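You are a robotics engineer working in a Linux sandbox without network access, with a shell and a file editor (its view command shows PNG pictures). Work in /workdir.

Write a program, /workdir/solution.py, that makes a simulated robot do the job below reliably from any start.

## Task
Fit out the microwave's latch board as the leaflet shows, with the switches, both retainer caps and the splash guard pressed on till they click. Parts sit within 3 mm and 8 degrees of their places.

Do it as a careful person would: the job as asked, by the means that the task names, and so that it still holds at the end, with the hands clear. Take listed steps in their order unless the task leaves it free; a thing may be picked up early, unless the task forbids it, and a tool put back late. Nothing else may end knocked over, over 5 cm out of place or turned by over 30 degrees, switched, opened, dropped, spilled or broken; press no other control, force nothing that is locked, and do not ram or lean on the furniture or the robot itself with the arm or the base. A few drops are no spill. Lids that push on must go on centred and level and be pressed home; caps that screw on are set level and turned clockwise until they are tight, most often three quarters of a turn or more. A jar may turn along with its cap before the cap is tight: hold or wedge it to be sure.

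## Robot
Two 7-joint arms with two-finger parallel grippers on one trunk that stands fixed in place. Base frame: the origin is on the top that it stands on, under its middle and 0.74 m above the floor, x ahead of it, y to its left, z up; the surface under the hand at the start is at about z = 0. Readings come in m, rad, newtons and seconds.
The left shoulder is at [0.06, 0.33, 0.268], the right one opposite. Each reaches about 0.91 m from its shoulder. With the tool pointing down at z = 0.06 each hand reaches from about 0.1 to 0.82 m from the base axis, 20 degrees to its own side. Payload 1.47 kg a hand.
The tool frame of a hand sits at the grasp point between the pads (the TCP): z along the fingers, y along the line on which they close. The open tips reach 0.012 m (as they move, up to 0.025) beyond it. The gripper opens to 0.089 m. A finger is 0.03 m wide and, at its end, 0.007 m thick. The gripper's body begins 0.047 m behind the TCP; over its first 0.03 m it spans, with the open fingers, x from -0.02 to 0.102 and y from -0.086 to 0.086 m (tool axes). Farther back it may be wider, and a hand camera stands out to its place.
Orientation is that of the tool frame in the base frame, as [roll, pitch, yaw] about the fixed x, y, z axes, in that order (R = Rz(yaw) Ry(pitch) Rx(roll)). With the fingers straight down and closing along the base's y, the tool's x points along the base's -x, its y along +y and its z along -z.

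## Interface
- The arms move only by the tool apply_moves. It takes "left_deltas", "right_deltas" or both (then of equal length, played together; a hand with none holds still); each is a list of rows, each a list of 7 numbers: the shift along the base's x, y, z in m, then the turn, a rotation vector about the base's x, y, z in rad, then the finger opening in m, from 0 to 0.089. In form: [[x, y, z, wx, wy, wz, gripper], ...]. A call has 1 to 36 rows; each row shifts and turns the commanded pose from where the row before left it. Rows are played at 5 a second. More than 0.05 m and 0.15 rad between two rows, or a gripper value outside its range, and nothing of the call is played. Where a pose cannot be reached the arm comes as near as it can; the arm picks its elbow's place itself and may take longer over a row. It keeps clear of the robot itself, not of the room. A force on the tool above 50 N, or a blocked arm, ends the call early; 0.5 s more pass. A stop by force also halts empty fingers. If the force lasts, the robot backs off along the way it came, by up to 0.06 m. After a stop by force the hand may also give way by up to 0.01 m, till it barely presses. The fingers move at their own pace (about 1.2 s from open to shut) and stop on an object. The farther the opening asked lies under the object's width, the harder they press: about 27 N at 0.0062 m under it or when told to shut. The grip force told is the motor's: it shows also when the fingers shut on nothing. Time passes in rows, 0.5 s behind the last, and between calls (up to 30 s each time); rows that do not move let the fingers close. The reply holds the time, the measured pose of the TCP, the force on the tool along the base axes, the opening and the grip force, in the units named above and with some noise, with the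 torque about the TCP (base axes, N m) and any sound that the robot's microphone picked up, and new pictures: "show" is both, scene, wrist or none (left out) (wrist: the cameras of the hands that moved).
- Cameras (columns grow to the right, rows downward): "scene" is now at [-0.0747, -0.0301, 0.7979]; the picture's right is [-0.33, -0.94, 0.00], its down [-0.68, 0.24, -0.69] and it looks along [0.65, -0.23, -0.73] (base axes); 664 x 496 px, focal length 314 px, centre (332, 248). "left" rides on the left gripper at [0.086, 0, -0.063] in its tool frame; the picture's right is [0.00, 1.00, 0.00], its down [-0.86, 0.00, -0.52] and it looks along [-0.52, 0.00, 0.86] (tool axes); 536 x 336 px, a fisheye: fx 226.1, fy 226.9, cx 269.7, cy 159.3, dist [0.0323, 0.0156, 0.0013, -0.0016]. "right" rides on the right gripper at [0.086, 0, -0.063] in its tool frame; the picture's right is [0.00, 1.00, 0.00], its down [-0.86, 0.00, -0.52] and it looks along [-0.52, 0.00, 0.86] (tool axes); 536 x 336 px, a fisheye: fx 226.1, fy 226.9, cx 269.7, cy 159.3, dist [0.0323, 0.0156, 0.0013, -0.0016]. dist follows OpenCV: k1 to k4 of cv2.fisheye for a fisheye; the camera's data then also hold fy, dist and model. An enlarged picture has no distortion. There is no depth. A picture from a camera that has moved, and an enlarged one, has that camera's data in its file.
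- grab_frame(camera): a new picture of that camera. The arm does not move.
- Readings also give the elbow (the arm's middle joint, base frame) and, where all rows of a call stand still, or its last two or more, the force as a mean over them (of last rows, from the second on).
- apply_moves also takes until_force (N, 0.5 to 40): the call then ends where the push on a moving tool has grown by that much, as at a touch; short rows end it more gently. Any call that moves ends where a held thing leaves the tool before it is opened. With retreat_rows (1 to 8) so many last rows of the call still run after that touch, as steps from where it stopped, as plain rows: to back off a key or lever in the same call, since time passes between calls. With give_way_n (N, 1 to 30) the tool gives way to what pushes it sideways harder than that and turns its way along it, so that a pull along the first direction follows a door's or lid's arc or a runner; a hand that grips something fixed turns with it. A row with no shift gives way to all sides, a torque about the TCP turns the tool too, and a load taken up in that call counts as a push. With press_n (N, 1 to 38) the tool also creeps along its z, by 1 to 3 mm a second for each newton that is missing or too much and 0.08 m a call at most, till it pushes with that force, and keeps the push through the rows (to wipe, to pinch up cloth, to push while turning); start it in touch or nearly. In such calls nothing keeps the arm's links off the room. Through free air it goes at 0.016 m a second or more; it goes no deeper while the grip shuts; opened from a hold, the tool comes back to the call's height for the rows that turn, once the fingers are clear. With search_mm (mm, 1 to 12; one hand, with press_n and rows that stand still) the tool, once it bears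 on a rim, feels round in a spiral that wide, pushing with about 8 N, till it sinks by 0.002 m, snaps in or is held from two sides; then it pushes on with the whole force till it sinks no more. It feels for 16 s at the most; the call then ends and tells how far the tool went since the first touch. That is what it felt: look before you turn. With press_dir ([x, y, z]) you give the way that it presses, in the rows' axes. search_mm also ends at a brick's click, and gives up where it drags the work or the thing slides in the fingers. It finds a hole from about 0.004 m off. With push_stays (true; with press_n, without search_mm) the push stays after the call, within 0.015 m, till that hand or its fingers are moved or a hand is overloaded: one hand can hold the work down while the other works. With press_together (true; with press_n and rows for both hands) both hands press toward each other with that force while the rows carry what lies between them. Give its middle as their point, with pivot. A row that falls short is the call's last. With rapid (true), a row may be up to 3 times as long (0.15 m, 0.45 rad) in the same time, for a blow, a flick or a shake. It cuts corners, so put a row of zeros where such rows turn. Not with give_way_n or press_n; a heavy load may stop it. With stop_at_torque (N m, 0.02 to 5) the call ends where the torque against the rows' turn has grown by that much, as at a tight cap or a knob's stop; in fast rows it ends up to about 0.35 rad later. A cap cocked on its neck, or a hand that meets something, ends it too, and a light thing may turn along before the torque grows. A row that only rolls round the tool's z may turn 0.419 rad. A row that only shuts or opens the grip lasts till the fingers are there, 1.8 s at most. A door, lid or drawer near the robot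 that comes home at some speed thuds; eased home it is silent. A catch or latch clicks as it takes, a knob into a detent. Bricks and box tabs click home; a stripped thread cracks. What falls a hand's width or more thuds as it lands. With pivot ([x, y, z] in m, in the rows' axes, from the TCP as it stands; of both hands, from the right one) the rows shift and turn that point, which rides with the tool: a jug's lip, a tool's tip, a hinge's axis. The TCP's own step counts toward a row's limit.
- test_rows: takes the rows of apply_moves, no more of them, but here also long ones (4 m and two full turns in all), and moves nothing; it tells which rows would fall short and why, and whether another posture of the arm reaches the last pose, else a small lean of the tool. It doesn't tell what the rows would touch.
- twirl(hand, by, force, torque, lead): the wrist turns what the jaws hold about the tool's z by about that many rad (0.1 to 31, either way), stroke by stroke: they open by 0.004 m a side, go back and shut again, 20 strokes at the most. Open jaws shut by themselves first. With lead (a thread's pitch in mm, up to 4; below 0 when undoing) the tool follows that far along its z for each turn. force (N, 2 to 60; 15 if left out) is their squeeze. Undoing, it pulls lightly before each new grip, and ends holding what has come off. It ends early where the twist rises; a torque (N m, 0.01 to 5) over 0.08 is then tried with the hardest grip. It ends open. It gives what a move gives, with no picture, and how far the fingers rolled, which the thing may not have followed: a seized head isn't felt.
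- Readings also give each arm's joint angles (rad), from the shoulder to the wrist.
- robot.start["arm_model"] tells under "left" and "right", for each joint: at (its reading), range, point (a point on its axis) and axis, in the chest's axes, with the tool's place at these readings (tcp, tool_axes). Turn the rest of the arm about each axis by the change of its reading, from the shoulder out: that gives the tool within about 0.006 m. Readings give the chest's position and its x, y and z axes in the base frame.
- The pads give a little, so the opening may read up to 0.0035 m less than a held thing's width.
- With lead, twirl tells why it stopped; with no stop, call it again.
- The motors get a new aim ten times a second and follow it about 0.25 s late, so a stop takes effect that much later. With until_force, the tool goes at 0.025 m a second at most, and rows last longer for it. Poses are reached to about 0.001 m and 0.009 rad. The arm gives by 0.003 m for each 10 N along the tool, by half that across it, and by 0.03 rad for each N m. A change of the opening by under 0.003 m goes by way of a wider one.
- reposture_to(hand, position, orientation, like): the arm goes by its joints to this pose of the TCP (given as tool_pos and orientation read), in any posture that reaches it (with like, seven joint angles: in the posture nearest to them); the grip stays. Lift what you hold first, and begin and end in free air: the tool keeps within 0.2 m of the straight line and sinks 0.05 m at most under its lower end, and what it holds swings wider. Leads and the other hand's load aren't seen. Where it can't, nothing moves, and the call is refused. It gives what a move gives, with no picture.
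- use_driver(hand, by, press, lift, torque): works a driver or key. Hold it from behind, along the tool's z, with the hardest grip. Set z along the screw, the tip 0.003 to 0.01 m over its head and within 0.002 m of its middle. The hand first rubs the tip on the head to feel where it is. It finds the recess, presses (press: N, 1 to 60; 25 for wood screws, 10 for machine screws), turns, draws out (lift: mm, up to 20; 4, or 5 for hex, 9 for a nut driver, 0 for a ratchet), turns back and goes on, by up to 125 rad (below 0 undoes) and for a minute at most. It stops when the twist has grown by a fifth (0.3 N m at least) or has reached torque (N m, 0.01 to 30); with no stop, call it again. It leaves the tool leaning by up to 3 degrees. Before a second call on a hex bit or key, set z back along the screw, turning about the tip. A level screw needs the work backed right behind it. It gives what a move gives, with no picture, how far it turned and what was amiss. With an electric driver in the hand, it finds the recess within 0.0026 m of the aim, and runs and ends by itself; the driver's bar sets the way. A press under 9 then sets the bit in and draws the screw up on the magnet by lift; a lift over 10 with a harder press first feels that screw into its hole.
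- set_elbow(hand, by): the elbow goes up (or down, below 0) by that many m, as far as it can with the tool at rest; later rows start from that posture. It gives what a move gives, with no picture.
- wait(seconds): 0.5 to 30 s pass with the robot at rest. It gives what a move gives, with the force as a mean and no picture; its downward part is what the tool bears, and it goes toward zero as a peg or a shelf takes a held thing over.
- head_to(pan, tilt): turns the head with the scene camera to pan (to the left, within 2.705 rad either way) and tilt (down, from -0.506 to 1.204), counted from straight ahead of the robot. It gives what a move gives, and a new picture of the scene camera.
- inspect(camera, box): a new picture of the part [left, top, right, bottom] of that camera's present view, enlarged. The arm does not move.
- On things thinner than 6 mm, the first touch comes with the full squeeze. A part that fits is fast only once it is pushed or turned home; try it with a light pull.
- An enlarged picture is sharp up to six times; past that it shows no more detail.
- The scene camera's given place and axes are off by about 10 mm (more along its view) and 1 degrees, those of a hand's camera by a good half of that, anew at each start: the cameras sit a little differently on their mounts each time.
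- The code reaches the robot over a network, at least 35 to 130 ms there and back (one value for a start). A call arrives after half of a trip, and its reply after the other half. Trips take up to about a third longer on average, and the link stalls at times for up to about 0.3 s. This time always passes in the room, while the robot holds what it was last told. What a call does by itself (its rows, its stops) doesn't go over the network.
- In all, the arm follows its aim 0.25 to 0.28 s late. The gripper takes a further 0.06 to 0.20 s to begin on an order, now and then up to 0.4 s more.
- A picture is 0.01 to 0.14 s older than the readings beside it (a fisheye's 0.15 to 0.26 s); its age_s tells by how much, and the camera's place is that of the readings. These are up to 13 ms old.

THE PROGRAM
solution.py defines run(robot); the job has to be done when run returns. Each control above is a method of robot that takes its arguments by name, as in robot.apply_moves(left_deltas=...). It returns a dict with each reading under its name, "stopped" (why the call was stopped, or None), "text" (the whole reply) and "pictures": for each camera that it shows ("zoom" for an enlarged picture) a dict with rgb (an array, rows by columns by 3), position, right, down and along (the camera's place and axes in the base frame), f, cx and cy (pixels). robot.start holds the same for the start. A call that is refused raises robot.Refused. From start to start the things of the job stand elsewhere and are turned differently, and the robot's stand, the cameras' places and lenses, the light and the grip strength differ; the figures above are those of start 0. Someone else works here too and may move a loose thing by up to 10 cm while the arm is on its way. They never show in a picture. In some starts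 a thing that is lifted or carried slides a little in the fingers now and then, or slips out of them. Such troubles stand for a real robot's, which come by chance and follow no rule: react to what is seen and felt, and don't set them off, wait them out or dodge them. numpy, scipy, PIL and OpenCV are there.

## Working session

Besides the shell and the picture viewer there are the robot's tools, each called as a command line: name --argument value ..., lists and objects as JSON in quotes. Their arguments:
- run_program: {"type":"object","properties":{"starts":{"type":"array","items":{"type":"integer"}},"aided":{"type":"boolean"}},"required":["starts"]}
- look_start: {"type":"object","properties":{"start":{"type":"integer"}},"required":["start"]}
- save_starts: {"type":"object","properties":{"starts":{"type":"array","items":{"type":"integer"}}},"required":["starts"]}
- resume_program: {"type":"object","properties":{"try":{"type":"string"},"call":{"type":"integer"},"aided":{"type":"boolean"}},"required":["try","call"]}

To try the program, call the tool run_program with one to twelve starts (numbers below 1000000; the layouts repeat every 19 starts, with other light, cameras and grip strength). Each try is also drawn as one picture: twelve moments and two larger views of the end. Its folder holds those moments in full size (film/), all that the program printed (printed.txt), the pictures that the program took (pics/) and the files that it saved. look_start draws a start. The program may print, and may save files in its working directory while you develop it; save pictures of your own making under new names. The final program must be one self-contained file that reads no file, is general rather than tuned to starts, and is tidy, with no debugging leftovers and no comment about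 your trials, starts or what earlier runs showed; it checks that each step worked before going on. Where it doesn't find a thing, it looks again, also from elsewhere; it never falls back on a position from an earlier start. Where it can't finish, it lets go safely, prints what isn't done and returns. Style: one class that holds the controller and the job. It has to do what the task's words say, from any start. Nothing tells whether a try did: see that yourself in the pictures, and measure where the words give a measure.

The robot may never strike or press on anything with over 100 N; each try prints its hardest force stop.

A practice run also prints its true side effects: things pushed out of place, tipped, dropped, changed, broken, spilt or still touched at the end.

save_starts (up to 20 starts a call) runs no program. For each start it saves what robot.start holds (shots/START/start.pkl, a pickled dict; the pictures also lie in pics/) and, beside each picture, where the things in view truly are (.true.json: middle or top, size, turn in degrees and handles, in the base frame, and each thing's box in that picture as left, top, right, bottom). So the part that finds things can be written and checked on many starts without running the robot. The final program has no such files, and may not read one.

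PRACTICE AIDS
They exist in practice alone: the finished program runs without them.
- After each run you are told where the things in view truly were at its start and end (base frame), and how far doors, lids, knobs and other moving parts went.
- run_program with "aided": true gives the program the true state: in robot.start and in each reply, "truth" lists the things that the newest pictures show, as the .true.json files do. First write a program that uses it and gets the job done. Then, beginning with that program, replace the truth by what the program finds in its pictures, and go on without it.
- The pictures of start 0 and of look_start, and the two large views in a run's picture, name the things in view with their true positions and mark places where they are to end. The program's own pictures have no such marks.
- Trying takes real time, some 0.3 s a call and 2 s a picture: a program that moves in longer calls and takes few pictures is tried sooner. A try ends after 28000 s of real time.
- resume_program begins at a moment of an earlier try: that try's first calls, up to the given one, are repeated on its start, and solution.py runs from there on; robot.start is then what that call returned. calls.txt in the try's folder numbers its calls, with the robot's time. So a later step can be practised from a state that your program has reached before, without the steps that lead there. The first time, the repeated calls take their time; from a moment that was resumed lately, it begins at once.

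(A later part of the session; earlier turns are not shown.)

```bash
cd /workdir && sed -n 1330,1830p solution.py
```

```text
            fail(f"the {hand} camera does not see the board")
        mount, zoom, board, miss = fit_mount(found, arm.mount, self.board, first)
        if miss > 0.6:
            fail(f"the {hand} camera could not be calibrated")
        arm.mount, arm.zoom = mount, arm.zoom * zoom
        correction = board @ inverse(self.board)
        self.board, self.stand, self.scene_fix = board, correction @ self.stand, correction @ self.scene_fix

    def prepare(self, lift):
        """Finds the board, the stand and the table's edge, and calibrates all three cameras on the board."""
        self.clear_hands()
        self.find_board()
        self.hands = sorted(HANDS, key=lambda h: np.linalg.norm(self.arms[h].shoulder - self.board[:3, 3]))
        self.calibrate(self.hands[0], lift)
        if not self.attempt(self.calibrate, self.hands[1], lift):
            self.hands.pop()
        self.free_way()
        views = self.head_views()
        seen = fit_edges(model(PLATE + FIXTURE[:1] + JOB_BOARD, 4 * MM), self.board, views,
                         np.array([8, 6, 4, 3, 2, 1.5]) * MM, [0.005] * 3 + [0.02] * 3)
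        correction = self.board @ inverse(seen)
        self.scene_fix = correction @ self.scene_fix
        for view in views:
            view.camera = correction @ view.camera
        self.table_edge = match_table_edge(views, self.board)

    # ------------------------------------------------------------ finding the parts

    def free_way(self, hand=None):
        """Parks every hand but this one."""
        for other in HANDS:
            if other != hand:
                self.park(other)

    def head_views(self):
        """Two enlarged pictures of the head camera that cover the work place."""
        whole, views = self.scene_view(self.scene), []
        for low, high in ((-0.44, 0.03), (-0.03, 0.44)):
            pixels = project(whole, apply(self.board, grid([-0.16, low, -PLATE_HEIGHT], [0.26, high, 0], 1)))
            window = np.clip(np.r_[pixels.min(0), pixels.max(0)], 0, whole.image.shape[1::-1] * 2)
            reply = self.robot.inspect(camera="scene", box=window.astype(int).tolist())
            views.append(self.scene_view(reply["pictures"]["zoom"]))
        return views

    def places(self):
        """The name of each step's part and its pose in its place."""
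        return [(name, self.board @ pose(np.array(place) * MM)) for name, place in STEPS]

    def covers(self):
        """The mounted parts to be disregarded; after a mishap, only those of a loose part's colour."""
        loose = [KINDS[name].colour for name, _ in STEPS[self.done:]]
        return [(KINDS[name].bounds, where) for name, where in self.places()[:self.done]
                if KINDS[name].colour in loose or not self.troubles]

    def arm_covers(self):
        covers = []
        for hand, arm in self.arms.items():
            balls = zip(*arm_balls(arm, self.joints(hand)))
            covers += [([block(c - r, c + r) for c, r in balls], pose()),
                       ([box(-70, 115, -100, 100, -200, 25)], self.tool(hand))]
        return covers

    def add_sightings(self, views, covers):
        """Notes what the views show of loose parts that are not known yet."""
        for new in merge_sightings([s for view in views for s in sightings(view, self, covers)]):
            x, y, _ = apply(inverse(self.board), new.spot)
            known = any(old.colour == new.colour and np.linalg.norm(old.spot - new.spot) < np.sqrt(old.area)
                        for old in self.parts)
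            if x > -0.2 and abs(y) < 0.5 and not known and self.names_for(new):
                new.doubtful |= any(np.linalg.norm(new.spot - spot) < 0.006 for spot in self.false_spots)
                self.parts.append(new)

    def survey(self):
        """Takes stock of the loose parts with the head camera."""
        self.clear_hands()
        self.parts = []
        self.add_sightings(self.head_views(), self.covers() + self.arm_covers())

    def names_for(self, part):
        """The kinds of part, of those still loose, that a sighting could be."""
        loose = [name for name, _ in STEPS[self.done:]]
        return [name for name in KINDS if name in loose and KINDS[name].colour == part.colour]

    def looking_hand(self, spot):
        """The hand to look at a spot with, once the other is out of its way."""
        hand = min(self.hands, key=lambda h: max(0.62, np.linalg.norm((self.arms[h].shoulder - spot)[:2])))
        self.free_way(hand)
        return hand

    def locate(self, part):
        """Measures the kind and the pose of a sighted part from close by. A false sighting is struck off."""
        hand, names = self.looking_hand(part.spot), self.names_for(part)
        radius, ahead = max(KINDS[name].size for name in names) / 2 + 0.018, self.azimuth(hand, part.spot)
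        broadside = sorted(wrap(part.across - ahead + np.array([0, 0.5, np.pi])))
        hints = [where for _, where in self.places()[self.done:self.done + 1]
                 if np.linalg.norm(where[:3, 3] - part.spot) < radius]
        views, above = [], (TRAVEL_HEIGHT - part.spot[2]) * EZ
        for out, yaws in ((0.0, (-2.1, 0.0, 2.1)), (0.04, broadside)):
            wishes = [(above + out * heading(ahead + yaw), yaw, 0 * EZ) for yaw in yaws]
            views += self.viewpoints(hand, part.spot, radius, wishes)
            fits = [(*search_pose(KINDS[n], views, self, part.spot, self.covers(), hints), n) for n in names]
            where, merit, lead, name = max(fits, key=lambda fit: fit[1])
            if merit < 0.3 or (merit > 0.66 and lead > 0.035):
                break
        if merit < 0.5:
            self.false_spots.append(part.spot)
            self.parts = [p for p in self.parts if p is not part]
        else:
            part.name, part.where, part.doubtful = name, where, False
            part.spot = apply(where, KINDS[name].middle[:3, 3])

    def wide_views(self):
        """Looks over the work place with the hand cameras, one stretch after another."""
        for x, y in ((0, 0), (0.13, 0.17), (0.13, -0.17), (0.08, 0.38), (0.08, -0.38), (-0.1, 0.33), (-0.1, -0.33)):
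            target = apply(self.board, np.array([x, y, -0.02]))
            hand = self.looking_hand(target)
            yield from self.viewpoints(hand, target, 0.2, [(0.19 * EZ, yaw, 0 * EZ) for yaw in (0.0, 1.6)])

    def find(self, name):
        """A loose part of this kind, located; where the head camera shows none, the hands look for it."""
        kind, more = KINDS[name], self.wide_views()
        while True:
            found = [p for p in self.parts if p.name == name]
            unsure = [p for p in self.parts if p.name is None and p.colour == kind.colour]
            if found:
                return found[0]
            if unsure:
                self.locate(min(unsure, key=lambda p: p.doubtful + abs(np.log(p.area / kind.area))))
            elif view := next(more, None):
                self.add_sightings([view], self.covers())
            else:
                self.troubles += 3
                fail("it is nowhere to be seen")

    # ------------------------------------------------------------ planning

    def obstacles(self, around, but=None):
        """Points on the things near a spot, each with the room that it is to be given."""
        things = [(apply(self.board, STUD_POINTS), 0.8 * MM)]
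        things += [(apply(where, KINDS[name].points), 0.5 * MM) for name, where in self.places()[:self.done]]
        for part in self.parts:
            if part.name is None:
                outline = part.outline[::len(part.outline) // 40 + 1]
                things.append((np.vstack([outline + z * EZ for z in (0, 0.01)]), 0.014))
            elif part is not but:
                things.append((apply(part.where, KINDS[part.name].points), 1.2 * MM))
        points = np.vstack([np.column_stack([p, np.full(len(p), room)]) for p, room in things])
        return points[np.linalg.norm(points[:, :3] - around, axis=1) < 0.24]

    def is_clear(self, tool, cover, obstacles):
        """Whether the hand keeps off the ground, the leaflet stand and the obstacles."""
        points = apply(tool, cover.points)
        if ground_room(self.board, points).min() < 0.7 * MM or self.stand_room(points).min() < 6 * MM:
            return False
        points = apply(inverse(tool), obstacles[:, :3])
        near = (np.abs(points[:, :2]) < 0.125).all(1) & (points[:, 2] < 0.042)
        return (distance(cover.shape, points[near]) > obstacles[near, 3]).all()

    def way_to(self, at, width, obstacles, kind, where):
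        """How a hand gets down to a part, or away from it: the poses, and the gap beside each finger."""
        near = at @ pose(-0.018 * EZ)
        own = np.column_stack([apply(where, kind.points), np.zeros(len(kind.points))])
        for gap in (5 * MM, 2.5 * MM):
            cover = hand_cover(width, gap)
            if (all(self.is_clear(at @ pose(-back * EZ), cover, obstacles) for back in (0, 0.009))
                    and all(self.is_clear(shifted(near, up * EZ), cover, np.vstack([obstacles, own]))
                            for up in (0, 0.012, 0.03))):
                lowest = min(apply(near, cover.points)[:, 2].min(), own[:, 2].min() + near[2, 3] - at[2, 3])
                hover = shifted(near, max(CLUTTER_HEIGHT + 5 * MM - lowest, 0.017) * EZ)
                return Record(at=at, near=near, hover=hover, opening=width + 2 * gap,
                              spot=apply(where, kind.middle[:3, 3]))
        return None

    def can_go(self, hand, way):
        return self.posture(hand, way.hover, [way.near, way.at]) is not None

    def failures(self, at):
        """How often gripping or laying down has gone wrong with the tool at about this pose."""
        return sum(np.linalg.norm(at[:3, 3] - old[:3, 3]) < 0.006 and abs(at[:3, 1] @ old[:3, 1]) > 0.95
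                   and at[:3, 2] @ old[:3, 2] > 0.97 for old in self.failed_poses)

    def way_to_grip(self, part, grip, obstacles):
        kind, at = KINDS[part.name], part.where @ grip.tool
        if self.failures(at) > 1 or angle(at[:3, 2], -EZ) > STEEPEST_LEAN:
            return None
        return self.way_to(at, grip.width, obstacles, kind, part.where)

    def mounting_plan(self, part, goal):
        """A hand, a grip and the ways to take a part straight to its place, or None."""
        kind = KINDS[part.name]
        here, there = self.obstacles(part.spot, part), self.obstacles(goal[:3, 3], part)
        picks = [(grip, self.way_to_grip(part, grip, here)) for grip in kind.mounting]
        picks = sorted((pick for pick in picks if pick[1]), key=lambda pick: -pick[1].opening)
        for hand, (grip, pick) in product(self.hands, picks):
            if self.can_go(hand, pick):
                for seat in self.seats(kind, goal, grip):
                    put = self.way_to(seat @ grip.tool, grip.width, there, kind, seat)
                    if put and self.can_go(hand, put):
                        return Record(hand=hand, grip=grip, pick=pick, put=put, goal=seat)
        return None

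    @staticmethod
    def seats(kind, goal, grip):
        """The poses in which a part may go on; a round one is turned so that the fingers close along x."""
        spin = np.arctan2(grip.tool[1, 1], grip.tool[0, 1])
        return [goal @ pose(turn=(turn - spin) * EZ) for turn in (0, np.pi)] if kind.round else [goal]

    def free_spots(self, part):
        """Spots on the job board and on the table, away from the other parts, the handiest first."""
        spots = apply(self.board, grid([-0.035, -0.33, 0], [0.135, 0.33, 0], 0.035))
        others = np.vstack([self.board[:3, 3], *(p.outline if p.name is None else apply(p.where, KINDS[p.name].points)
                                                 for p in self.parts if p is not part)])
        room = np.linalg.norm((spots[:, None] - others)[..., :2], axis=2).min(1)
        arm = self.arms[self.hands[0]]
        handy = apply(self.board, np.array([0.09, 0.1 * arm.side, 0]))
        on_job_board = ground_room(self.board, spots * [1, 1, 0] + (JOB_BOARD_HEIGHT - MM) * EZ) < 0
        spots[:, 2] = JOB_BOARD_HEIGHT * on_job_board
        order = np.argsort(np.linalg.norm(spots - handy, axis=1) - 4 * np.minimum(room, 0.075))
        reach = np.linalg.norm((spots - arm.shoulder)[:, :2], axis=1)
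        return [spots[k] for k in order if room[k] > 0.04 and 0.3 < reach[k] < 0.64]

    def stands_free(self, kind, where, level, obstacles):
        """Whether a part has level ground under it, with room to topple and to be gripped again."""
        flat = apply(where, kind.points[::len(kind.points) // 60]) * [1, 1, 0]
        ring = np.vstack([flat + 0.017 * heading(a) for a in np.arange(8) * 45 * DEG]) + level * EZ
        if ground_room(self.board, ring - MM * EZ).max() > 0 or ground_room(self.board, ring + MM * EZ).min() < 0:
            return False
        gaps = np.linalg.norm(flat[:, None, :2] - obstacles[::3, :2], axis=2) - obstacles[::3, 3]
        return apply(inverse(self.table_edge), flat)[:, 0].max() < -0.05 and gaps.min(initial=1) > 0.025

    def way_to_lay(self, hand, part, grip, down):
        """The way to lay a part down at a free spot, with this direction of it pointing down, or None."""
        kind = KINDS[part.name]
        held = pose(turn=swing(down, -EZ))
        middle, lowest = apply(held, kind.middle[:3, 3]), apply(held, kind.model.corners)[:, 2].min()
        held = shifted(held, -np.array([middle[0], middle[1], lowest]))
        facing, trials = yaw_and_lean(held @ grip.tool)[0], 0
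        for spot in self.free_spots(part):
            obstacles = self.obstacles(spot, part)
            for turn in np.array([0, 1, -1, 2, -2, 3, -3, 4, -4, 5, -5, 6]) * 30 * DEG:
                where = pose(spot, (self.azimuth(hand, spot) + turn - facing) * EZ) @ held
                if self.stands_free(kind, where, spot[2], obstacles):
                    way = self.way_to(where @ grip.tool, grip.width, obstacles, kind, where)
                    if way and not self.failures(way.at) and self.can_go(hand, way):
                        return way
                    trials += 1
                    if trials > 80:
                        return None
        return None

    def turning_plan(self, part):
        """A hand, a grip and the ways to lay a part down at a free spot, as upright as it can get, or None."""
        kind, obstacles, trials = KINDS[part.name], self.obstacles(part.spot, part), 0
        for turning in turning_plans(part.name, part.where):
            pick = self.way_to_grip(part, turning.grip, obstacles)
            hands = [hand for hand in self.hands if pick and self.can_go(hand, pick)]
            for hand in hands if hands and grip_fits(kind, turning.grip) else ():
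                put = self.way_to_lay(hand, part, turning.grip, turning.down)
                if put:
                    return Record(hand=hand, grip=turning.grip, pick=pick, put=put)
                trials += 1
                if trials > 12:
                    return None
        return None

    # ------------------------------------------------------------ picking and laying down

    def check_hold(self, hand):
        """Raises unless the fingers stand as wide as the part that they should hold."""
        load = self.arms[hand].load
        if not -4.5 * MM < self.width(hand) - load.grip.width < 2.5 * MM:
            fail("it is not between the fingers")

    def check_load(self, hand):
        """Measures with the hand's camera how the part lies in the fingers; raises if it has slid far."""
        load, tool = self.arms[hand].load, self.tool(hand)
        kind, about = load.kind, tool @ pose(apply(load.where, load.kind.middle[:3, 3]))
        views = sharpened(kind, [self.look(hand, about[:3, 3], min(kind.size / 2 + 0.012, 0.06))])
        spread = [0.02 * MM, 0.5 * MM, 3 * MM, 0.003, 0.05, 0.05]
        guesses = [shifted(tool @ load.where, slide * tool[:3, 2]) for slide in np.arange(-4, 7, 2) * MM]
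        fits = [fit_edges(kind.model, g, views, np.array([1.5, 1, 0.6, 0.4]) * MM, spread, about) for g in guesses]
        supports = np.array([edge_support(kind.model, fit, views) for fit in fits])
        slides = np.array([np.linalg.norm(apply(fit, kind.middle[:3, 3]) - about[:3, 3]) for fit in fits])
        best = (supports - 20 * slides).argmax()
        seen = inverse(tool) @ fits[best]
        if supports.max() < 0.36 or slides[best] > 7 * MM or angle(seen[:3, 2], load.where[:3, 2]) > 7 * DEG:
            fail("it has slid in the fingers")
        load.where = shifted(load.where, seen[:3, 3] - load.where[:3, 3]) if kind.round else seen

    def pick(self, part, plan):
        """Grips a located part and lifts it; raises if it is not there or not held."""
        hand, grip, way = plan.hand, plan.grip, plan.pick
        self.free_way(hand)
        self.failed_poses.append(way.at)
        self.set_opening(hand, way.opening)
        self.travel(hand, way.hover, [way.near, way.at])
        blocked = self.feel_to(hand, way.near) > 0
        if not blocked:
            self.reposture(hand, way.near, self.joints(hand))
            blocked = self.feel_to(hand, way.at) > 2.5 * MM
        if blocked:
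            self.move(hand, shifted(way.near, 0.01 * EZ))
            fail("something is in the fingers' way")
        self.play(hand, [], grip.width - 8 * MM, rest=3)
        centre = tip_reach(grip.width) * EZ
        offset = apply(inverse(self.tool(hand)) @ way.at, centre) - centre
        self.arms[hand].load = Record(kind=KINDS[part.name], part=part, grip=grip,
                                      where=shifted(inverse(grip.tool), offset * [1, 0, 1]))
        self.check_hold(hand)
        self.rise(hand)
        self.check_hold(hand)
        self.failed_poses.pop()

    def release(self, hand, opening):
        """Opens the fingers a little and draws them off the part."""
        self.set_opening(hand, opening)
        self.arms[hand].load = None
        self.move(hand, self.tool(hand) @ pose(-0.018 * EZ), stride=0.006)
        self.rise(hand)

    def lay_down(self, hand, way):
        """Lowers the held part till it touches the ground, and lets go."""
        self.failed_poses.append(way.at)
        self.travel(hand, way.hover, [way.near, way.at])
        self.failed_poses.pop()
        self.check_hold(hand)
        self.feel_to(hand, shifted(way.at, -3 * MM * EZ), 2)
        self.release(hand, way.opening)

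    def let_go(self):
        """After a mishap: lays down what a hand still holds, and lifts both hands clear."""
        for hand, arm in self.arms.items():
            load = arm.load
            if load is not None and self.width(hand) > arm.opening + 2 * MM:
                where = self.tool(hand) @ load.where
                if ground_room(self.board, apply(where, load.kind.model.corners)).min() > 3 * MM:
                    way = self.way_to_lay(hand, load.part, load.grip, -where[2, :3])
                    if way:
                        self.reach(hand, way.hover, [way.near, way.at])
                    self.feel_to(hand, shifted(self.tool(hand), -0.3 * EZ), 2)
            if load is not None:
                self.release(hand, self.width(hand) + 8 * MM)
            self.rise(hand)

    # ------------------------------------------------------------ putting the parts on

    def insert(self, hand, seat):
        """Lowers the held part to its seat, feels for its pins or its post if need be, and pushes it on."""
        up, snaps = self.board[:3, 2], self.arms[hand].load.kind.snaps
        beyond = shifted(seat, -6 * MM * up)

        def is_high():
            return self.clicks < 1 and (self.tool(hand)[:3, 3] - seat[:3, 3]) @ up > 3.3 * MM

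        self.clicks = 0
        self.move(hand, beyond, stride=2 * MM, until_force=3)
        for radius in (3, 4):
            if is_high():
                self.check_hold(hand)
                self.play(hand, [], rest=3, press_n=8, search_mm=radius)
        if is_high():
            self.rise(hand)
            fail("it does not go onto its place")
        if snaps and self.clicks < 1:
            self.move(hand, beyond, stride=MM, until_force=14)

    def put_on(self, plan):
        """Carries the held part to its place, puts it on and lets go."""
        hand = plan.hand
        self.travel(hand, plan.put.hover, [plan.put.near, plan.put.at])
        self.check_hold(hand)
        self.check_load(hand)
        seat = plan.goal @ inverse(self.arms[hand].load.where)
        self.reposture(hand, shifted(seat, 0.026 * self.board[:3, 2]), self.joints(hand))
        self.insert(hand, seat)
        self.release(hand, plan.put.opening)

    def press_home(self, hand, way):
        """Presses on a part in its place with the shut fingertips."""
        self.set_opening(hand, 0)
        self.travel(hand, way.hover, [way.near, way.at])
        self.reposture(hand, way.near, self.joints(hand))
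        self.move(hand, way.at, stride=2 * MM, until_force=3)
        self.play(hand, [], rest=8, press_n=25)
        self.move(hand, way.hover, stride=0.01)

    def misfit(self, hand, kind, goal, yaws):
        """How far from its place the hand's camera shows a part, with three degrees counted as a millimetre."""
        target = apply(goal, kind.middle[:3, 3])
        wishes = [((TRAVEL_HEIGHT - target[2]) * EZ, yaw, 0 * EZ) for yaw in yaws]
        views = sharpened(kind, list(self.viewpoints(hand, target, kind.size / 2 + 0.012, wishes)))
        if not views:
            fail("its place cannot be seen")
        where = fit_edges(kind.model, goal, views, np.array([2.5, 1.5, 1, 0.6]) * MM, [3 * MM] * 3 + [0.1] * 3,
                          goal @ kind.middle)
        if edge_support(kind.model, where, views) < 0.42:
            fail("it does not show in its place")
        turn = angle(where[:3, 2], goal[:3, 2]) if kind.round else np.linalg.norm(turn_between(where, goal))
        return np.linalg.norm(apply(where, kind.middle[:3, 3]) - target) + turn / (3 * DEG) * MM

    def secure(self, kind, plan, yaws):
        """Makes sure that a part is in its place and has clicked; presses it home if it has not."""
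        self.let_go()
        misfit = self.misfit(plan.hand, kind, plan.goal, yaws)
        if kind.snaps and self.clicks < 1 and misfit < 6 * MM:
            self.press_home(plan.hand, plan.put)
            misfit = self.misfit(plan.hand, kind, plan.goal, yaws)
        if kind.snaps and self.clicks < 1:
            fail("it has not clicked")
        if misfit > (4 if kind.snaps else 2.8) * MM:
            fail("it does not sit in its place")

    def mount(self, part, plan):
        """Puts a located part on. Where the first look at it is not good, it takes another from elsewhere."""
        kind = KINDS[part.name]
        self.pick(part, plan)
        self.clicks = 0
        if self.attempt(self.put_on, plan) or self.clicks > 0:
            if not self.attempt(self.secure, kind, plan, (-1.0, 1.0)):
                self.secure(kind, plan, (-2.0, 0.0, 2.0))
            self.done += 1

    def near_to(self, spots):
        """The loose parts within a hand's span of these spots, the nearest first."""
        def gap(part):
            return np.linalg.norm(part.outline[:, None] - spots, axis=2).min()

        return sorted((part for part in self.parts if gap(part) < 0.1), key=gap)

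    def make_room(self, part, goal):
        """Lays down at a free spot what lies on the board, or else the part itself, or else a neighbour of it."""
        strays = [p for p in self.near_to([goal[:3, 3]])
                  if ground_room(self.board, p.spot * [1, 1, 0] + 0.02 * EZ) < 0]
        neighbours = [p for p in self.near_to([part.spot])
                      if p is not part and all(np.linalg.norm(p.spot - spot) > 0.03 for spot in self.laid_spots)]
        for mover in (*strays, part, *neighbours):
            plan = self.turning_plan(mover)
            if plan:
                self.pick(mover, plan)
                self.lay_down(plan.hand, plan.put)
                self.laid_spots.append(plan.put.spot)
                return
        self.failed_poses.clear()
        fail("there is no way to grip it")

    def try_step(self):
        """One go at the next step: puts its part on, or else makes that part handier."""
        self.survey()
        name, goal = self.places()[self.done]
        part = self.find(name)
        while True:
            plan = self.mounting_plan(part, goal)
            unknown = [p for p in self.near_to([part.spot, goal[:3, 3]]) if p.name is None]
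            if plan or not unknown:
                break
            self.locate(unknown[0])
        if plan:
            self.mount(part, plan)
        else:
            self.make_room(part, goal)

    def attempt(self, action, *arguments):
        """Carries out an action and tells whether it went well."""
        try:
            action(*arguments)
        except (RuntimeError, ValueError, IndexError, cv2.error, self.robot.Refused) as trouble:
            self.troubles += 1
            print(f"Trouble after {self.done} of {len(STEPS)} steps: {trouble}")
            return False
        return True

    def do_step(self):
        """Works at the next step; False if it goes wrong again and again."""
        before, self.troubles, self.laid_spots = self.done, 0, []
        for _ in range(10):
            self.attempt(self.try_step)
            if self.done > before or self.troubles > 6:
                break
        return self.done > before

    def clear_hands(self):
        """Lays down what is held and parks both hands, once the room is known."""
        if self.stand is not None:
            self.let_go()
            self.free_way()

    def run(self):
        """Does the steps in their order, in up to four goes. A board that is still bare is measured anew in each."""
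        for lift in (0, 0.015, 0.03, 0.005):
            going = self.done > 0 or self.attempt(self.prepare, lift)
            while going and self.done < len(STEPS):
                going = self.do_step()
        self.attempt(self.clear_hands)
        if self.done < len(STEPS):
            print("Not put on:", ", ".join(NAMES[name] for name, _ in STEPS[self.done:]))


def run(robot):
    LatchBoardJob(robot).run()
```

```bash
cd /workdir && for s in 401 407 408 417; do echo "== $s"; ls runs/032_start$s/pics | wc -l; ls runs/032_start$s/pics | grep -v json | tr '\n' ' '; echo; done; cat runs/032_start401/calls.txt | awk '{print $1":"$2":"substr($4,1,5)}' | tr '\n' ' '; cat mont.py
```

```text
== 401
182
000_left.png 000_right.png 000_scene.png 001_scene.png 006_zoom.png 010_zoom.png 013_zoom.png 017_zoom.png 020_zoom.png 025_zoom.png 029_zoom.png 033_zoom.png 036_zoom.png 037_zoom.png 038_zoom.png 039_zoom.png 043_zoom.png 047_zoom.png 050_zoom.png 064_zoom.png 075_zoom.png 079_zoom.png 081_zoom.png 082_zoom.png 085_zoom.png 089_zoom.png 092_zoom.png 105_zoom.png 115_zoom.png 119_zoom.png 121_zoom.png 122_zoom.png 125_zoom.png 131_zoom.png 135_zoom.png 139_zoom.png 142_zoom.png 145_zoom.png 162_zoom.png 163_zoom.png 168_zoom.png 171_zoom.png 175_zoom.png 186_zoom.png 196_zoom.png 199_zoom.png 201_zoom.png 202_zoom.png 205_zoom.png 209_zoom.png 212_zoom.png 223_zoom.png 233_zoom.png 236_zoom.png 238_zoom.png 239_zoom.png 243_zoom.png 246_zoom.png 249_zoom.png 261_zoom.png 262_zoom.png 266_zoom.png 270_zoom.png 273_zoom.png 284_zoom.png 295_zoom.png 298_zoom.png 300_zoom.png 301_zoom.png 304_zoom.png 307_zoom.png 311_zoom.png 322_zoom.png 331_zoom.png 334_zoom.png 336_zoom.png 337_zoom.png 341_zoom.png 344_zoom.png 347_zoom.png 357_zoom.png 368_zoom.png 371_zoom.png 373_zoom.png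 374_zoom.png 377_zoom.png 380_zoom.png 384_zoom.png 394_zoom.png 404_zoom.png 407_zoom.png 
== 407
238
000_left.png 000_right.png 000_scene.png 001_scene.png 006_zoom.png 010_zoom.png 013_zoom.png 017_zoom.png 021_zoom.png 026_zoom.png 030_zoom.png 034_zoom.png 037_zoom.png 038_zoom.png 039_zoom.png 040_zoom.png 044_zoom.png 047_zoom.png 051_zoom.png 055_zoom.png 059_zoom.png 062_zoom.png 075_zoom.png 087_zoom.png 090_zoom.png 093_zoom.png 094_zoom.png 097_zoom.png 101_zoom.png 104_zoom.png 120_zoom.png 131_zoom.png 135_zoom.png 137_zoom.png 138_zoom.png 141_zoom.png 145_zoom.png 148_zoom.png 152_zoom.png 155_zoom.png 158_zoom.png 162_zoom.png 165_zoom.png 168_zoom.png 172_zoom.png 175_zoom.png 178_zoom.png 195_zoom.png 196_zoom.png 200_zoom.png 203_zoom.png 207_zoom.png 210_zoom.png 213_zoom.png 216_zoom.png 220_zoom.png 223_zoom.png 226_zoom.png 242_zoom.png 243_zoom.png 247_zoom.png 250_zoom.png 254_zoom.png 265_zoom.png 275_zoom.png 279_zoom.png 281_zoom.png 282_zoom.png 285_zoom.png 288_zoom.png 291_zoom.png 302_zoom.png 312_zoom.png 315_zoom.png 317_zoom.png 318_zoom.png 321_zoom.png 325_zoom.png 328_zoom.png 339_zoom.png 340_zoom.png 345_zoom.png 348_zoom.png 351_zoom.png 354_zoom.png 357_zoom.png 361_zoom.png 378_zoom.png 379_zoom.png 382_zoom.png 385_zoom.png 388_zoom.png 399_zoom.png 409_zoom.png 413_zoom.png 415_zoom.png 416_zoom.png 419_zoom.png 422_zoom.png 425_zoom.png 436_zoom.png 445_zoom.png 448_zoom.png 450_zoom.png 451_zoom.png 454_zoom.png 458_zoom.png 461_zoom.png 471_zoom.png 481_zoom.png 484_zoom.png 486_zoom.png 487_zoom.png 490_zoom.png 493_zoom.png 496_zoom.png 507_zoom.png 516_zoom.png 519_zoom.png 
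== 408
256
000_left.png 000_right.png 000_scene.png 001_scene.png 006_zoom.png 010_zoom.png 013_zoom.png 017_zoom.png 020_zoom.png 025_zoom.png 029_zoom.png 033_zoom.png 036_zoom.png 037_zoom.png 038_zoom.png 039_zoom.png 042_zoom.png 046_zoom.png 050_zoom.png 063_zoom.png 074_zoom.png 078_zoom.png 080_zoom.png 081_zoom.png 085_zoom.png 088_zoom.png 092_zoom.png 104_zoom.png 116_zoom.png 119_zoom.png 122_zoom.png 123_zoom.png 126_zoom.png 130_zoom.png 133_zoom.png 137_zoom.png 140_zoom.png 143_zoom.png 147_zoom.png 150_zoom.png 154_zoom.png 170_zoom.png 171_zoom.png 176_zoom.png 179_zoom.png 182_zoom.png 186_zoom.png 189_zoom.png 192_zoom.png 204_zoom.png 214_zoom.png 217_zoom.png 219_zoom.png 220_zoom.png 223_zoom.png 226_zoom.png 230_zoom.png 241_zoom.png 251_zoom.png 254_zoom.png 256_zoom.png 257_zoom.png 260_zoom.png 263_zoom.png 267_zoom.png 270_zoom.png 273_zoom.png 276_zoom.png 288_zoom.png 289_zoom.png 294_zoom.png 297_zoom.png 300_zoom.png 303_zoom.png 306_zoom.png 310_zoom.png 313_zoom.png 316_zoom.png 319_zoom.png 322_zoom.png 326_zoom.png 329_zoom.png 332_zoom.png 335_zoom.png 338_zoom.png 353_zoom.png 354_zoom.png 359_zoom.png 362_zoom.png 365_zoom.png 368_zoom.png 371_zoom.png 374_zoom.png 378_zoom.png 381_zoom.png 384_zoom.png 399_zoom.png 400_zoom.png 404_zoom.png 407_zoom.png 410_zoom.png 421_zoom.png 432_zoom.png 435_zoom.png 437_zoom.png 438_zoom.png 441_zoom.png 444_zoom.png 447_zoom.png 458_zoom.png 468_zoom.png 471_zoom.png 474_zoom.png 475_zoom.png 478_zoom.png 481_zoom.png 484_zoom.png 494_zoom.png 505_zoom.png 508_zoom.png 510_zoom.png 511_zoom.png 514_zoom.png 517_zoom.png 520_zoom.png 531_zoom.png 539_zoom.png 542_zoom.png 
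== 417
198
000_left.png 000_right.png 000_scene.png 001_scene.png 006_zoom.png 010_zoom.png 013_zoom.png 017_zoom.png 020_zoom.png 025_zoom.png 029_zoom.png 033_zoom.png 036_zoom.png 037_zoom.png 038_zoom.png 039_zoom.png 043_zoom.png 047_zoom.png 050_zoom.png 063_zoom.png 074_zoom.png 078_zoom.png 080_zoom.png 081_zoom.png 085_zoom.png 089_zoom.png 092_zoom.png 096_zoom.png 099_zoom.png 103_zoom.png 121_zoom.png 122_zoom.png 126_zoom.png 130_zoom.png 133_zoom.png 145_zoom.png 155_zoom.png 158_zoom.png 161_zoom.png 162_zoom.png 165_zoom.png 168_zoom.png 172_zoom.png 183_zoom.png 193_zoom.png 196_zoom.png 199_zoom.png 200_zoom.png 203_zoom.png 206_zoom.png 209_zoom.png 222_zoom.png 231_zoom.png 235_zoom.png 237_zoom.png 238_zoom.png 241_zoom.png 244_zoom.png 247_zoom.png 259_zoom.png 269_zoom.png 272_zoom.png 274_zoom.png 275_zoom.png 278_zoom.png 282_zoom.png 285_zoom.png 288_zoom.png 291_zoom.png 295_zoom.png 310_zoom.png 311_zoom.png 316_zoom.png 319_zoom.png 322_zoom.png 333_zoom.png 343_zoom.png 347_zoom.png 349_zoom.png 350_zoom.png 353_zoom.png 356_zoom.png 359_zoom.png 371_zoom.png 372_zoom.png 376_zoom.png 379_zoom.png 382_zoom.png 393_zoom.png 404_zoom.png 407_zoom.png 409_zoom.png 410_zoom.png 413_zoom.png 416_zoom.png 419_zoom.png 430_zoom.png 439_zoom.png 442_zoom.png 
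1:1.1:head_ 2:8.4:repos 3:10.4:repos 4:11.5:wait 5:11.5:inspe 6:14.5:repos 7:15.5:wait 8:15.6:inspe 9:16.7:repos 10:17.8:wait 11:17.9:inspe 12:19.1:repos 13:20.1:wait 14:20.2:inspe 15:23.2:repos 16:24.2:wait 17:24.3:inspe 18:32.8:repos 19:35.2:repos 20:36.3:wait 21:36.3:inspe 22:39.5:repos 23:40.5:wait 24:40.6:inspe 25:43.7:repos 26:44.8:wait 27:44.8:inspe 28:51.5:repos 29:51.5:inspe 30:51.6:inspe 31:53.0:inspe 32:53.0:inspe 33:56.4:repos 34:57.5:wait 35:57.5:inspe 36:61.6:repos 37:62.6:wait 38:62.7:inspe 39:65.9:repos 40:67.0:wait 41:67.0:inspe 42:73.6:apply 43:79.9:repos 44:83.6:apply 45:84.4:repos 46:86.4:apply 47:88.0:apply 48:89.7:apply 49:92.2:repos 50:93.2:wait 51:93.3:inspe 52:94.3:repos 53:97.7:apply 54:99.0:apply 55:100.4:apply 56:101.4:apply 57:103.3:apply 58:104.5:repos 59:105.6:wait 60:105.7:inspe 61:108.7:repos 62:109.8:wait 63:109.8:inspe 64:111.6:repos 65:111.7:inspe 66:111.8:inspe 67:114.4:repos 68:115.5:wait 69:115.6:inspe 70:118.8:repos 71:119.8:wait 72:119.9:inspe 73:123.1:repos 74:124.2:wait 75:124.2:inspe 76:128.7:apply 77:131.5:repos 78:135.2:apply 79:136.0:repos 80:138.0:apply 81:139.8:apply 82:141.5:apply 83:143.5:repos 84:144.5:wait 85:144.6:inspe 86:145.8:repos 87:149.3:apply 88:150.7:apply 89:151.8:apply 90:152.8:apply 91:154.6:apply 92:155.6:repos 93:156.7:wait 94:156.7:inspe 95:159.8:repos 96:160.8:wait 97:160.9:inspe 98:162.5:repos 99:162.5:inspe 100:162.6:inspe 101:165.8:repos 102:166.9:wait 103:166.9:inspe 104:168.8:repos 105:172.3:repos 106:173.6:repos 107:174.6:wait 108:174.7:inspe 109:175.8:repos 110:178.9:repos 111:180.0:wait 112:180.1:inspe 113:184.4:repos 114:185.5:wait 115:185.5:inspe 116:188.7:repos 117:189.8:wait 118:189.8:inspe 119:193.0:repos 120:194.1:wait 121:194.1:inspe 122:204.0:apply 123:207.8:repos 124:211.4:apply 125:212.2:repos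 126:214.0:apply 127:215.7:apply 128:217.5:apply 129:219.0:repos 130:223.3:apply 131:224.5:apply 132:225.7:apply 133:226.8:apply 134:229.1:repos 135:229.2:inspe 136:229.3:inspe 137:232.8:apply 138:235.7:repos 139:236.8:wait 140:236.8:inspe 141:240.0:repos 142:241.0:wait 143:241.1:inspe 144:244.2:repos 145:245.3:wait 146:245.4:inspe 147:249.9:apply 148:253.1:repos 149:255.9:apply 150:256.7:repos 151:258.5:apply 152:260.2:apply 153:261.8:apply 154:263.8:repos 155:264.9:wait 156:264.9:inspe 157:265.9:repos 158:269.4:apply 159:271.0:apply 160:272.4:apply 161:273.1:apply 162:274.9:apply 163:275.8:repos 164:276.8:wait 165:276.9:inspe 166:279.9:repos 167:281.0:wait 168:281.1:inspe 169:282.6:repos 170:282.7:inspe 171:282.8:inspe 172:285.6:repos 173:286.6:wait 174:286.7:inspe 175:289.9:repos 176:290.9:wait 177:291.0:inspe 178:294.2:repos 179:295.2:wait 180:295.3:inspe 181:301.0:apply 182:305.2:repos 183:308.9:apply 184:309.8:repos 185:311.7:apply 186:313.5:apply 187:315.3:apply 188:318.6:repos 189:319.7:wait 190:319.7:inspe 191:320.8:repos 192:324.4:apply 193:325.7:apply 194:327.1:apply 195:328.1:apply 196:330.0:apply 197:331.2:repos 198:332.4:wait 199:332.4:inspe 200:335.5:repos 201:336.6:wait 202:336.8:inspe 203:339.1:repos 204:339.2:inspe 205:339.3:inspe 206:342.8:repos 207:343.9:wait 208:343.9:inspe 209:347.9:repos 210:348.9:wait 211:349.0:inspe 212:352.2:repos 213:353.2:wait 214:353.3:inspe 215:357.9:apply 216:359.5:repos 217:362.5:apply 218:363.2:repos 219:365.2:apply 220:366.8:apply 221:368.3:apply 222:369.7:apply 223:370.9:apply 224:372.5:repos 225:372.5:inspe 226:372.6:inspe 227:375.7:apply 228:377.5:repos 229:378.6:wait 230:378.7:inspe 231:381.9:repos 232:382.9:wait 233:383.0:inspe 234:386.2:repos 235:387.2:wait 236:387.3:inspe 237:392.2:apply 238:396.7:repos 239:399.4:apply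 240:400.2:repos 241:402.2:apply 242:404.2:apply 243:405.7:apply 244:407.8:repos 245:408.9:wait 246:408.9:inspe 247:410.7:repos 248:412.8:apply 249:420.9:apply 250:422.3:apply 251:423.4:apply 252:424.4:apply 253:426.4:apply 254:427.3:repos 255:428.4:wait 256:428.4:inspe 257:431.5:repos 258:432.6:wait 259:432.6:inspe 260:434.2:repos 261:434.4:inspe 262:434.4:inspe 263:438.1:repos 264:439.2:wait 265:439.2:inspe 266:443.2:repos 267:444.2:wait 268:444.3:inspe 269:447.5:repos 270:448.5:wait 271:448.6:inspe 272:452.8:apply 273:458.6:repos 274:462.4:apply 275:463.1:repos 276:465.1:apply 277:466.9:apply 278:468.6:apply 279:473.6:repos 280:474.6:wait 281:474.7:inspe 282:475.7:repos 283:479.4:apply 284:481.6:apply 285:483.3:apply 286:484.5:apply 287:486.5:apply 288:487.7:repos 289:488.7:wait 290:488.8:inspe 291:491.9:repos 292:492.9:wait 293:493.1:inspe 294:494.9:repos 295:494.9:inspe 296:495.0:inspe 297:497.9:repos 298:499.0:wait 299:499.1:inspe 300:502.2:repos 301:503.3:wait 302:503.3:inspe 303:506.5:repos 304:507.6:wait 305:507.6:inspe 306:511.0:apply 307:512.2:repos 308:515.1:apply 309:515.9:repos 310:517.9:apply 311:519.4:apply 312:521.0:apply 313:522.7:repos 314:523.7:wait 315:523.8:inspe 316:524.9:repos 317:528.4:apply 318:530.3:apply 319:532.1:apply 320:533.3:apply 321:534.1:apply 322:536.0:apply 323:537.0:repos 324:538.0:wait 325:538.1:inspe 326:541.2:repos 327:542.2:wait 328:542.3:inspe 329:543.9:repos 330:544.0:inspe 331:544.0:inspe 332:547.5:repos 333:548.6:wait 334:548.6:inspe 335:552.5:repos 336:553.6:wait 337:553.7:inspe 338:556.8:repos 339:557.9:wait 340:558.0:inspe 341:563.6:apply 342:565.5:repos 343:569.2:apply 344:570.0:repos 345:572.0:apply 346:573.5:apply 347:575.3:apply 348:577.6:repos 349:578.7:wait 350:578.7:inspe 351:579.7:repos 352:581.8:apply 353:584.2:apply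 354:585.4:apply 355:586.8:apply 356:588.9:apply 357:590.0:repos 358:591.0:wait 359:591.1:inspe 360:594.1:repos 361:595.2:wait 362:595.3:inspe 363:597.0:repos import sys,cv2,numpy as np
# mont.py out cols scale files...
out,cols,sc=sys.argv[1],int(sys.argv[2]),float(sys.argv[3])
ims=[cv2.imread(f) for f in sys.argv[4:]]
ims=[cv2.resize(i,None,fx=sc,fy=sc,interpolation=cv2.INTER_AREA if sc<1 else cv2.INTER_CUBIC) for i in ims]
H=max(i.shape[0] for i in ims);W=max(i.shape[1] for i in ims)
rows=(len(ims)+cols-1)//cols
M=np.zeros((rows*H,cols*W,3),np.uint8)
for k,i in enumerate(ims):
    cv2.putText(i,sys.argv[4+k].split('/')[-1][:-4],(2,12),0,.4,(0,255,255),1)
    M[k//cols*H:k//cols*H+i.shape[0],k%cols*W:k%cols*W+i.shape[1]]=i
cv2.imwrite(out,M)
```

```bash
cd /workdir && R=runs/032_start && python mont.py pics/empty032_a.png 4 0.62 ${R}401/pics/{238,239,261,262}_zoom.png ${R}407/pics/{317,318,339,340}_zoom.png && python mont.py pics/empty032_b.png 4 0.62 ${R}408/pics/{256,257,288,289}_zoom.png ${R}417/pics/{349,350,371,372}_zoom.png && python -c "
import cv2
for n in 'ab': print(cv2.imread(f'pics/empty032_{n}.png').shape)"
```

```text
(616, 1648, 3)
(616, 1648, 3)
```

View /workdir/pics/empty032_a.png

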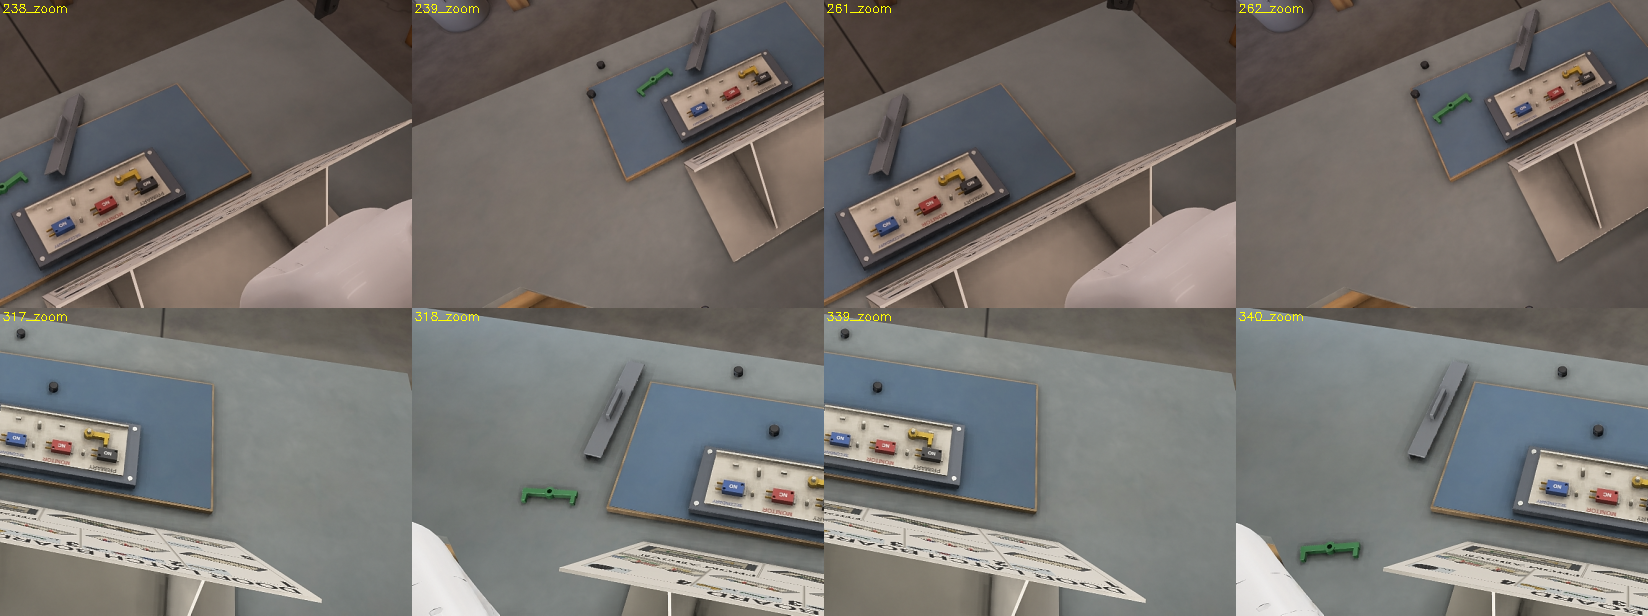

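View /workdir/pics/empty032_b.png

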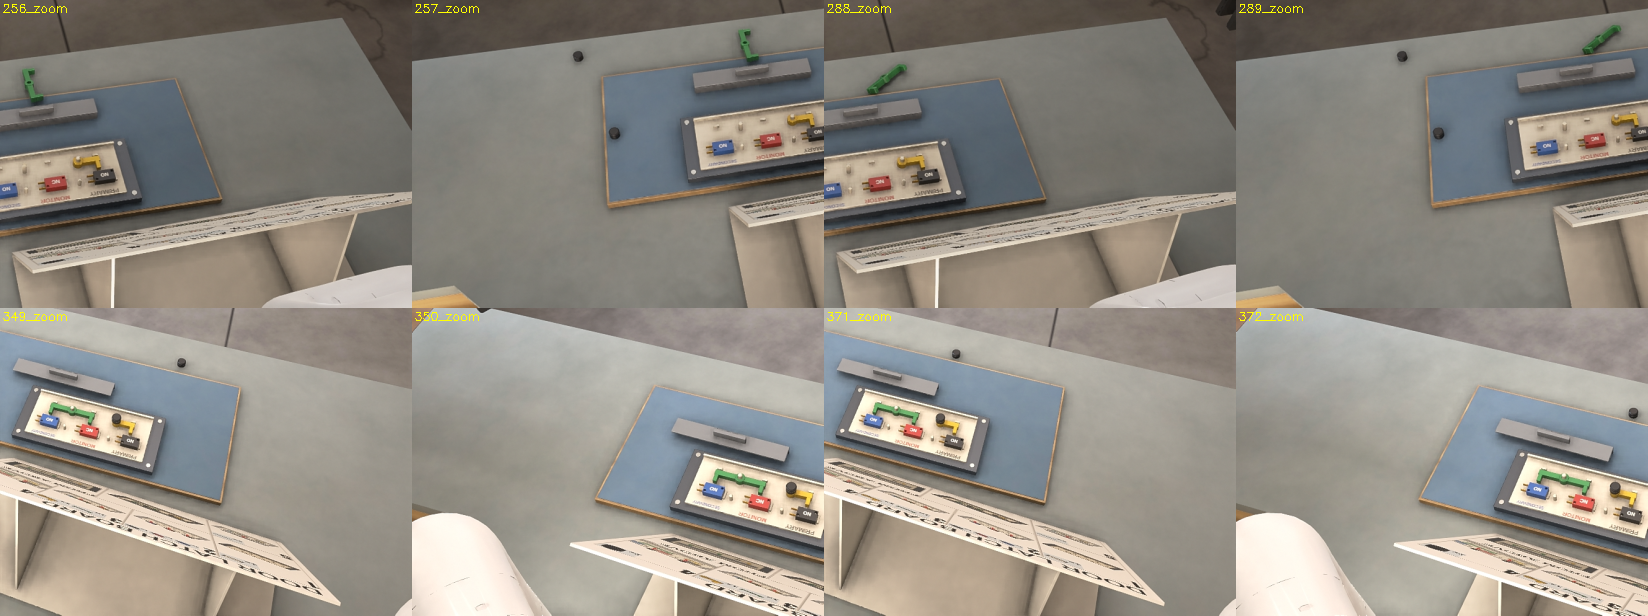

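```bash
cd /workdir && for d in runs/032_*; do cmp solution.py $d/solution.py || echo DIFF $d; done; echo "identical check done"; grep -nE "open\(|pickle|truth|imwrite|imread|TODO|debug|trial run|start [0-9]" solution.py; echo "leftover check done"; grep -c "^class " solution.py; grep -l "Not put on" runs/032_*/printed.txt; echo "unfinished check done"; cp solution.py dev/solution_final.py
```

```text
identical check done
leftover check done
1
unfinished check done
```

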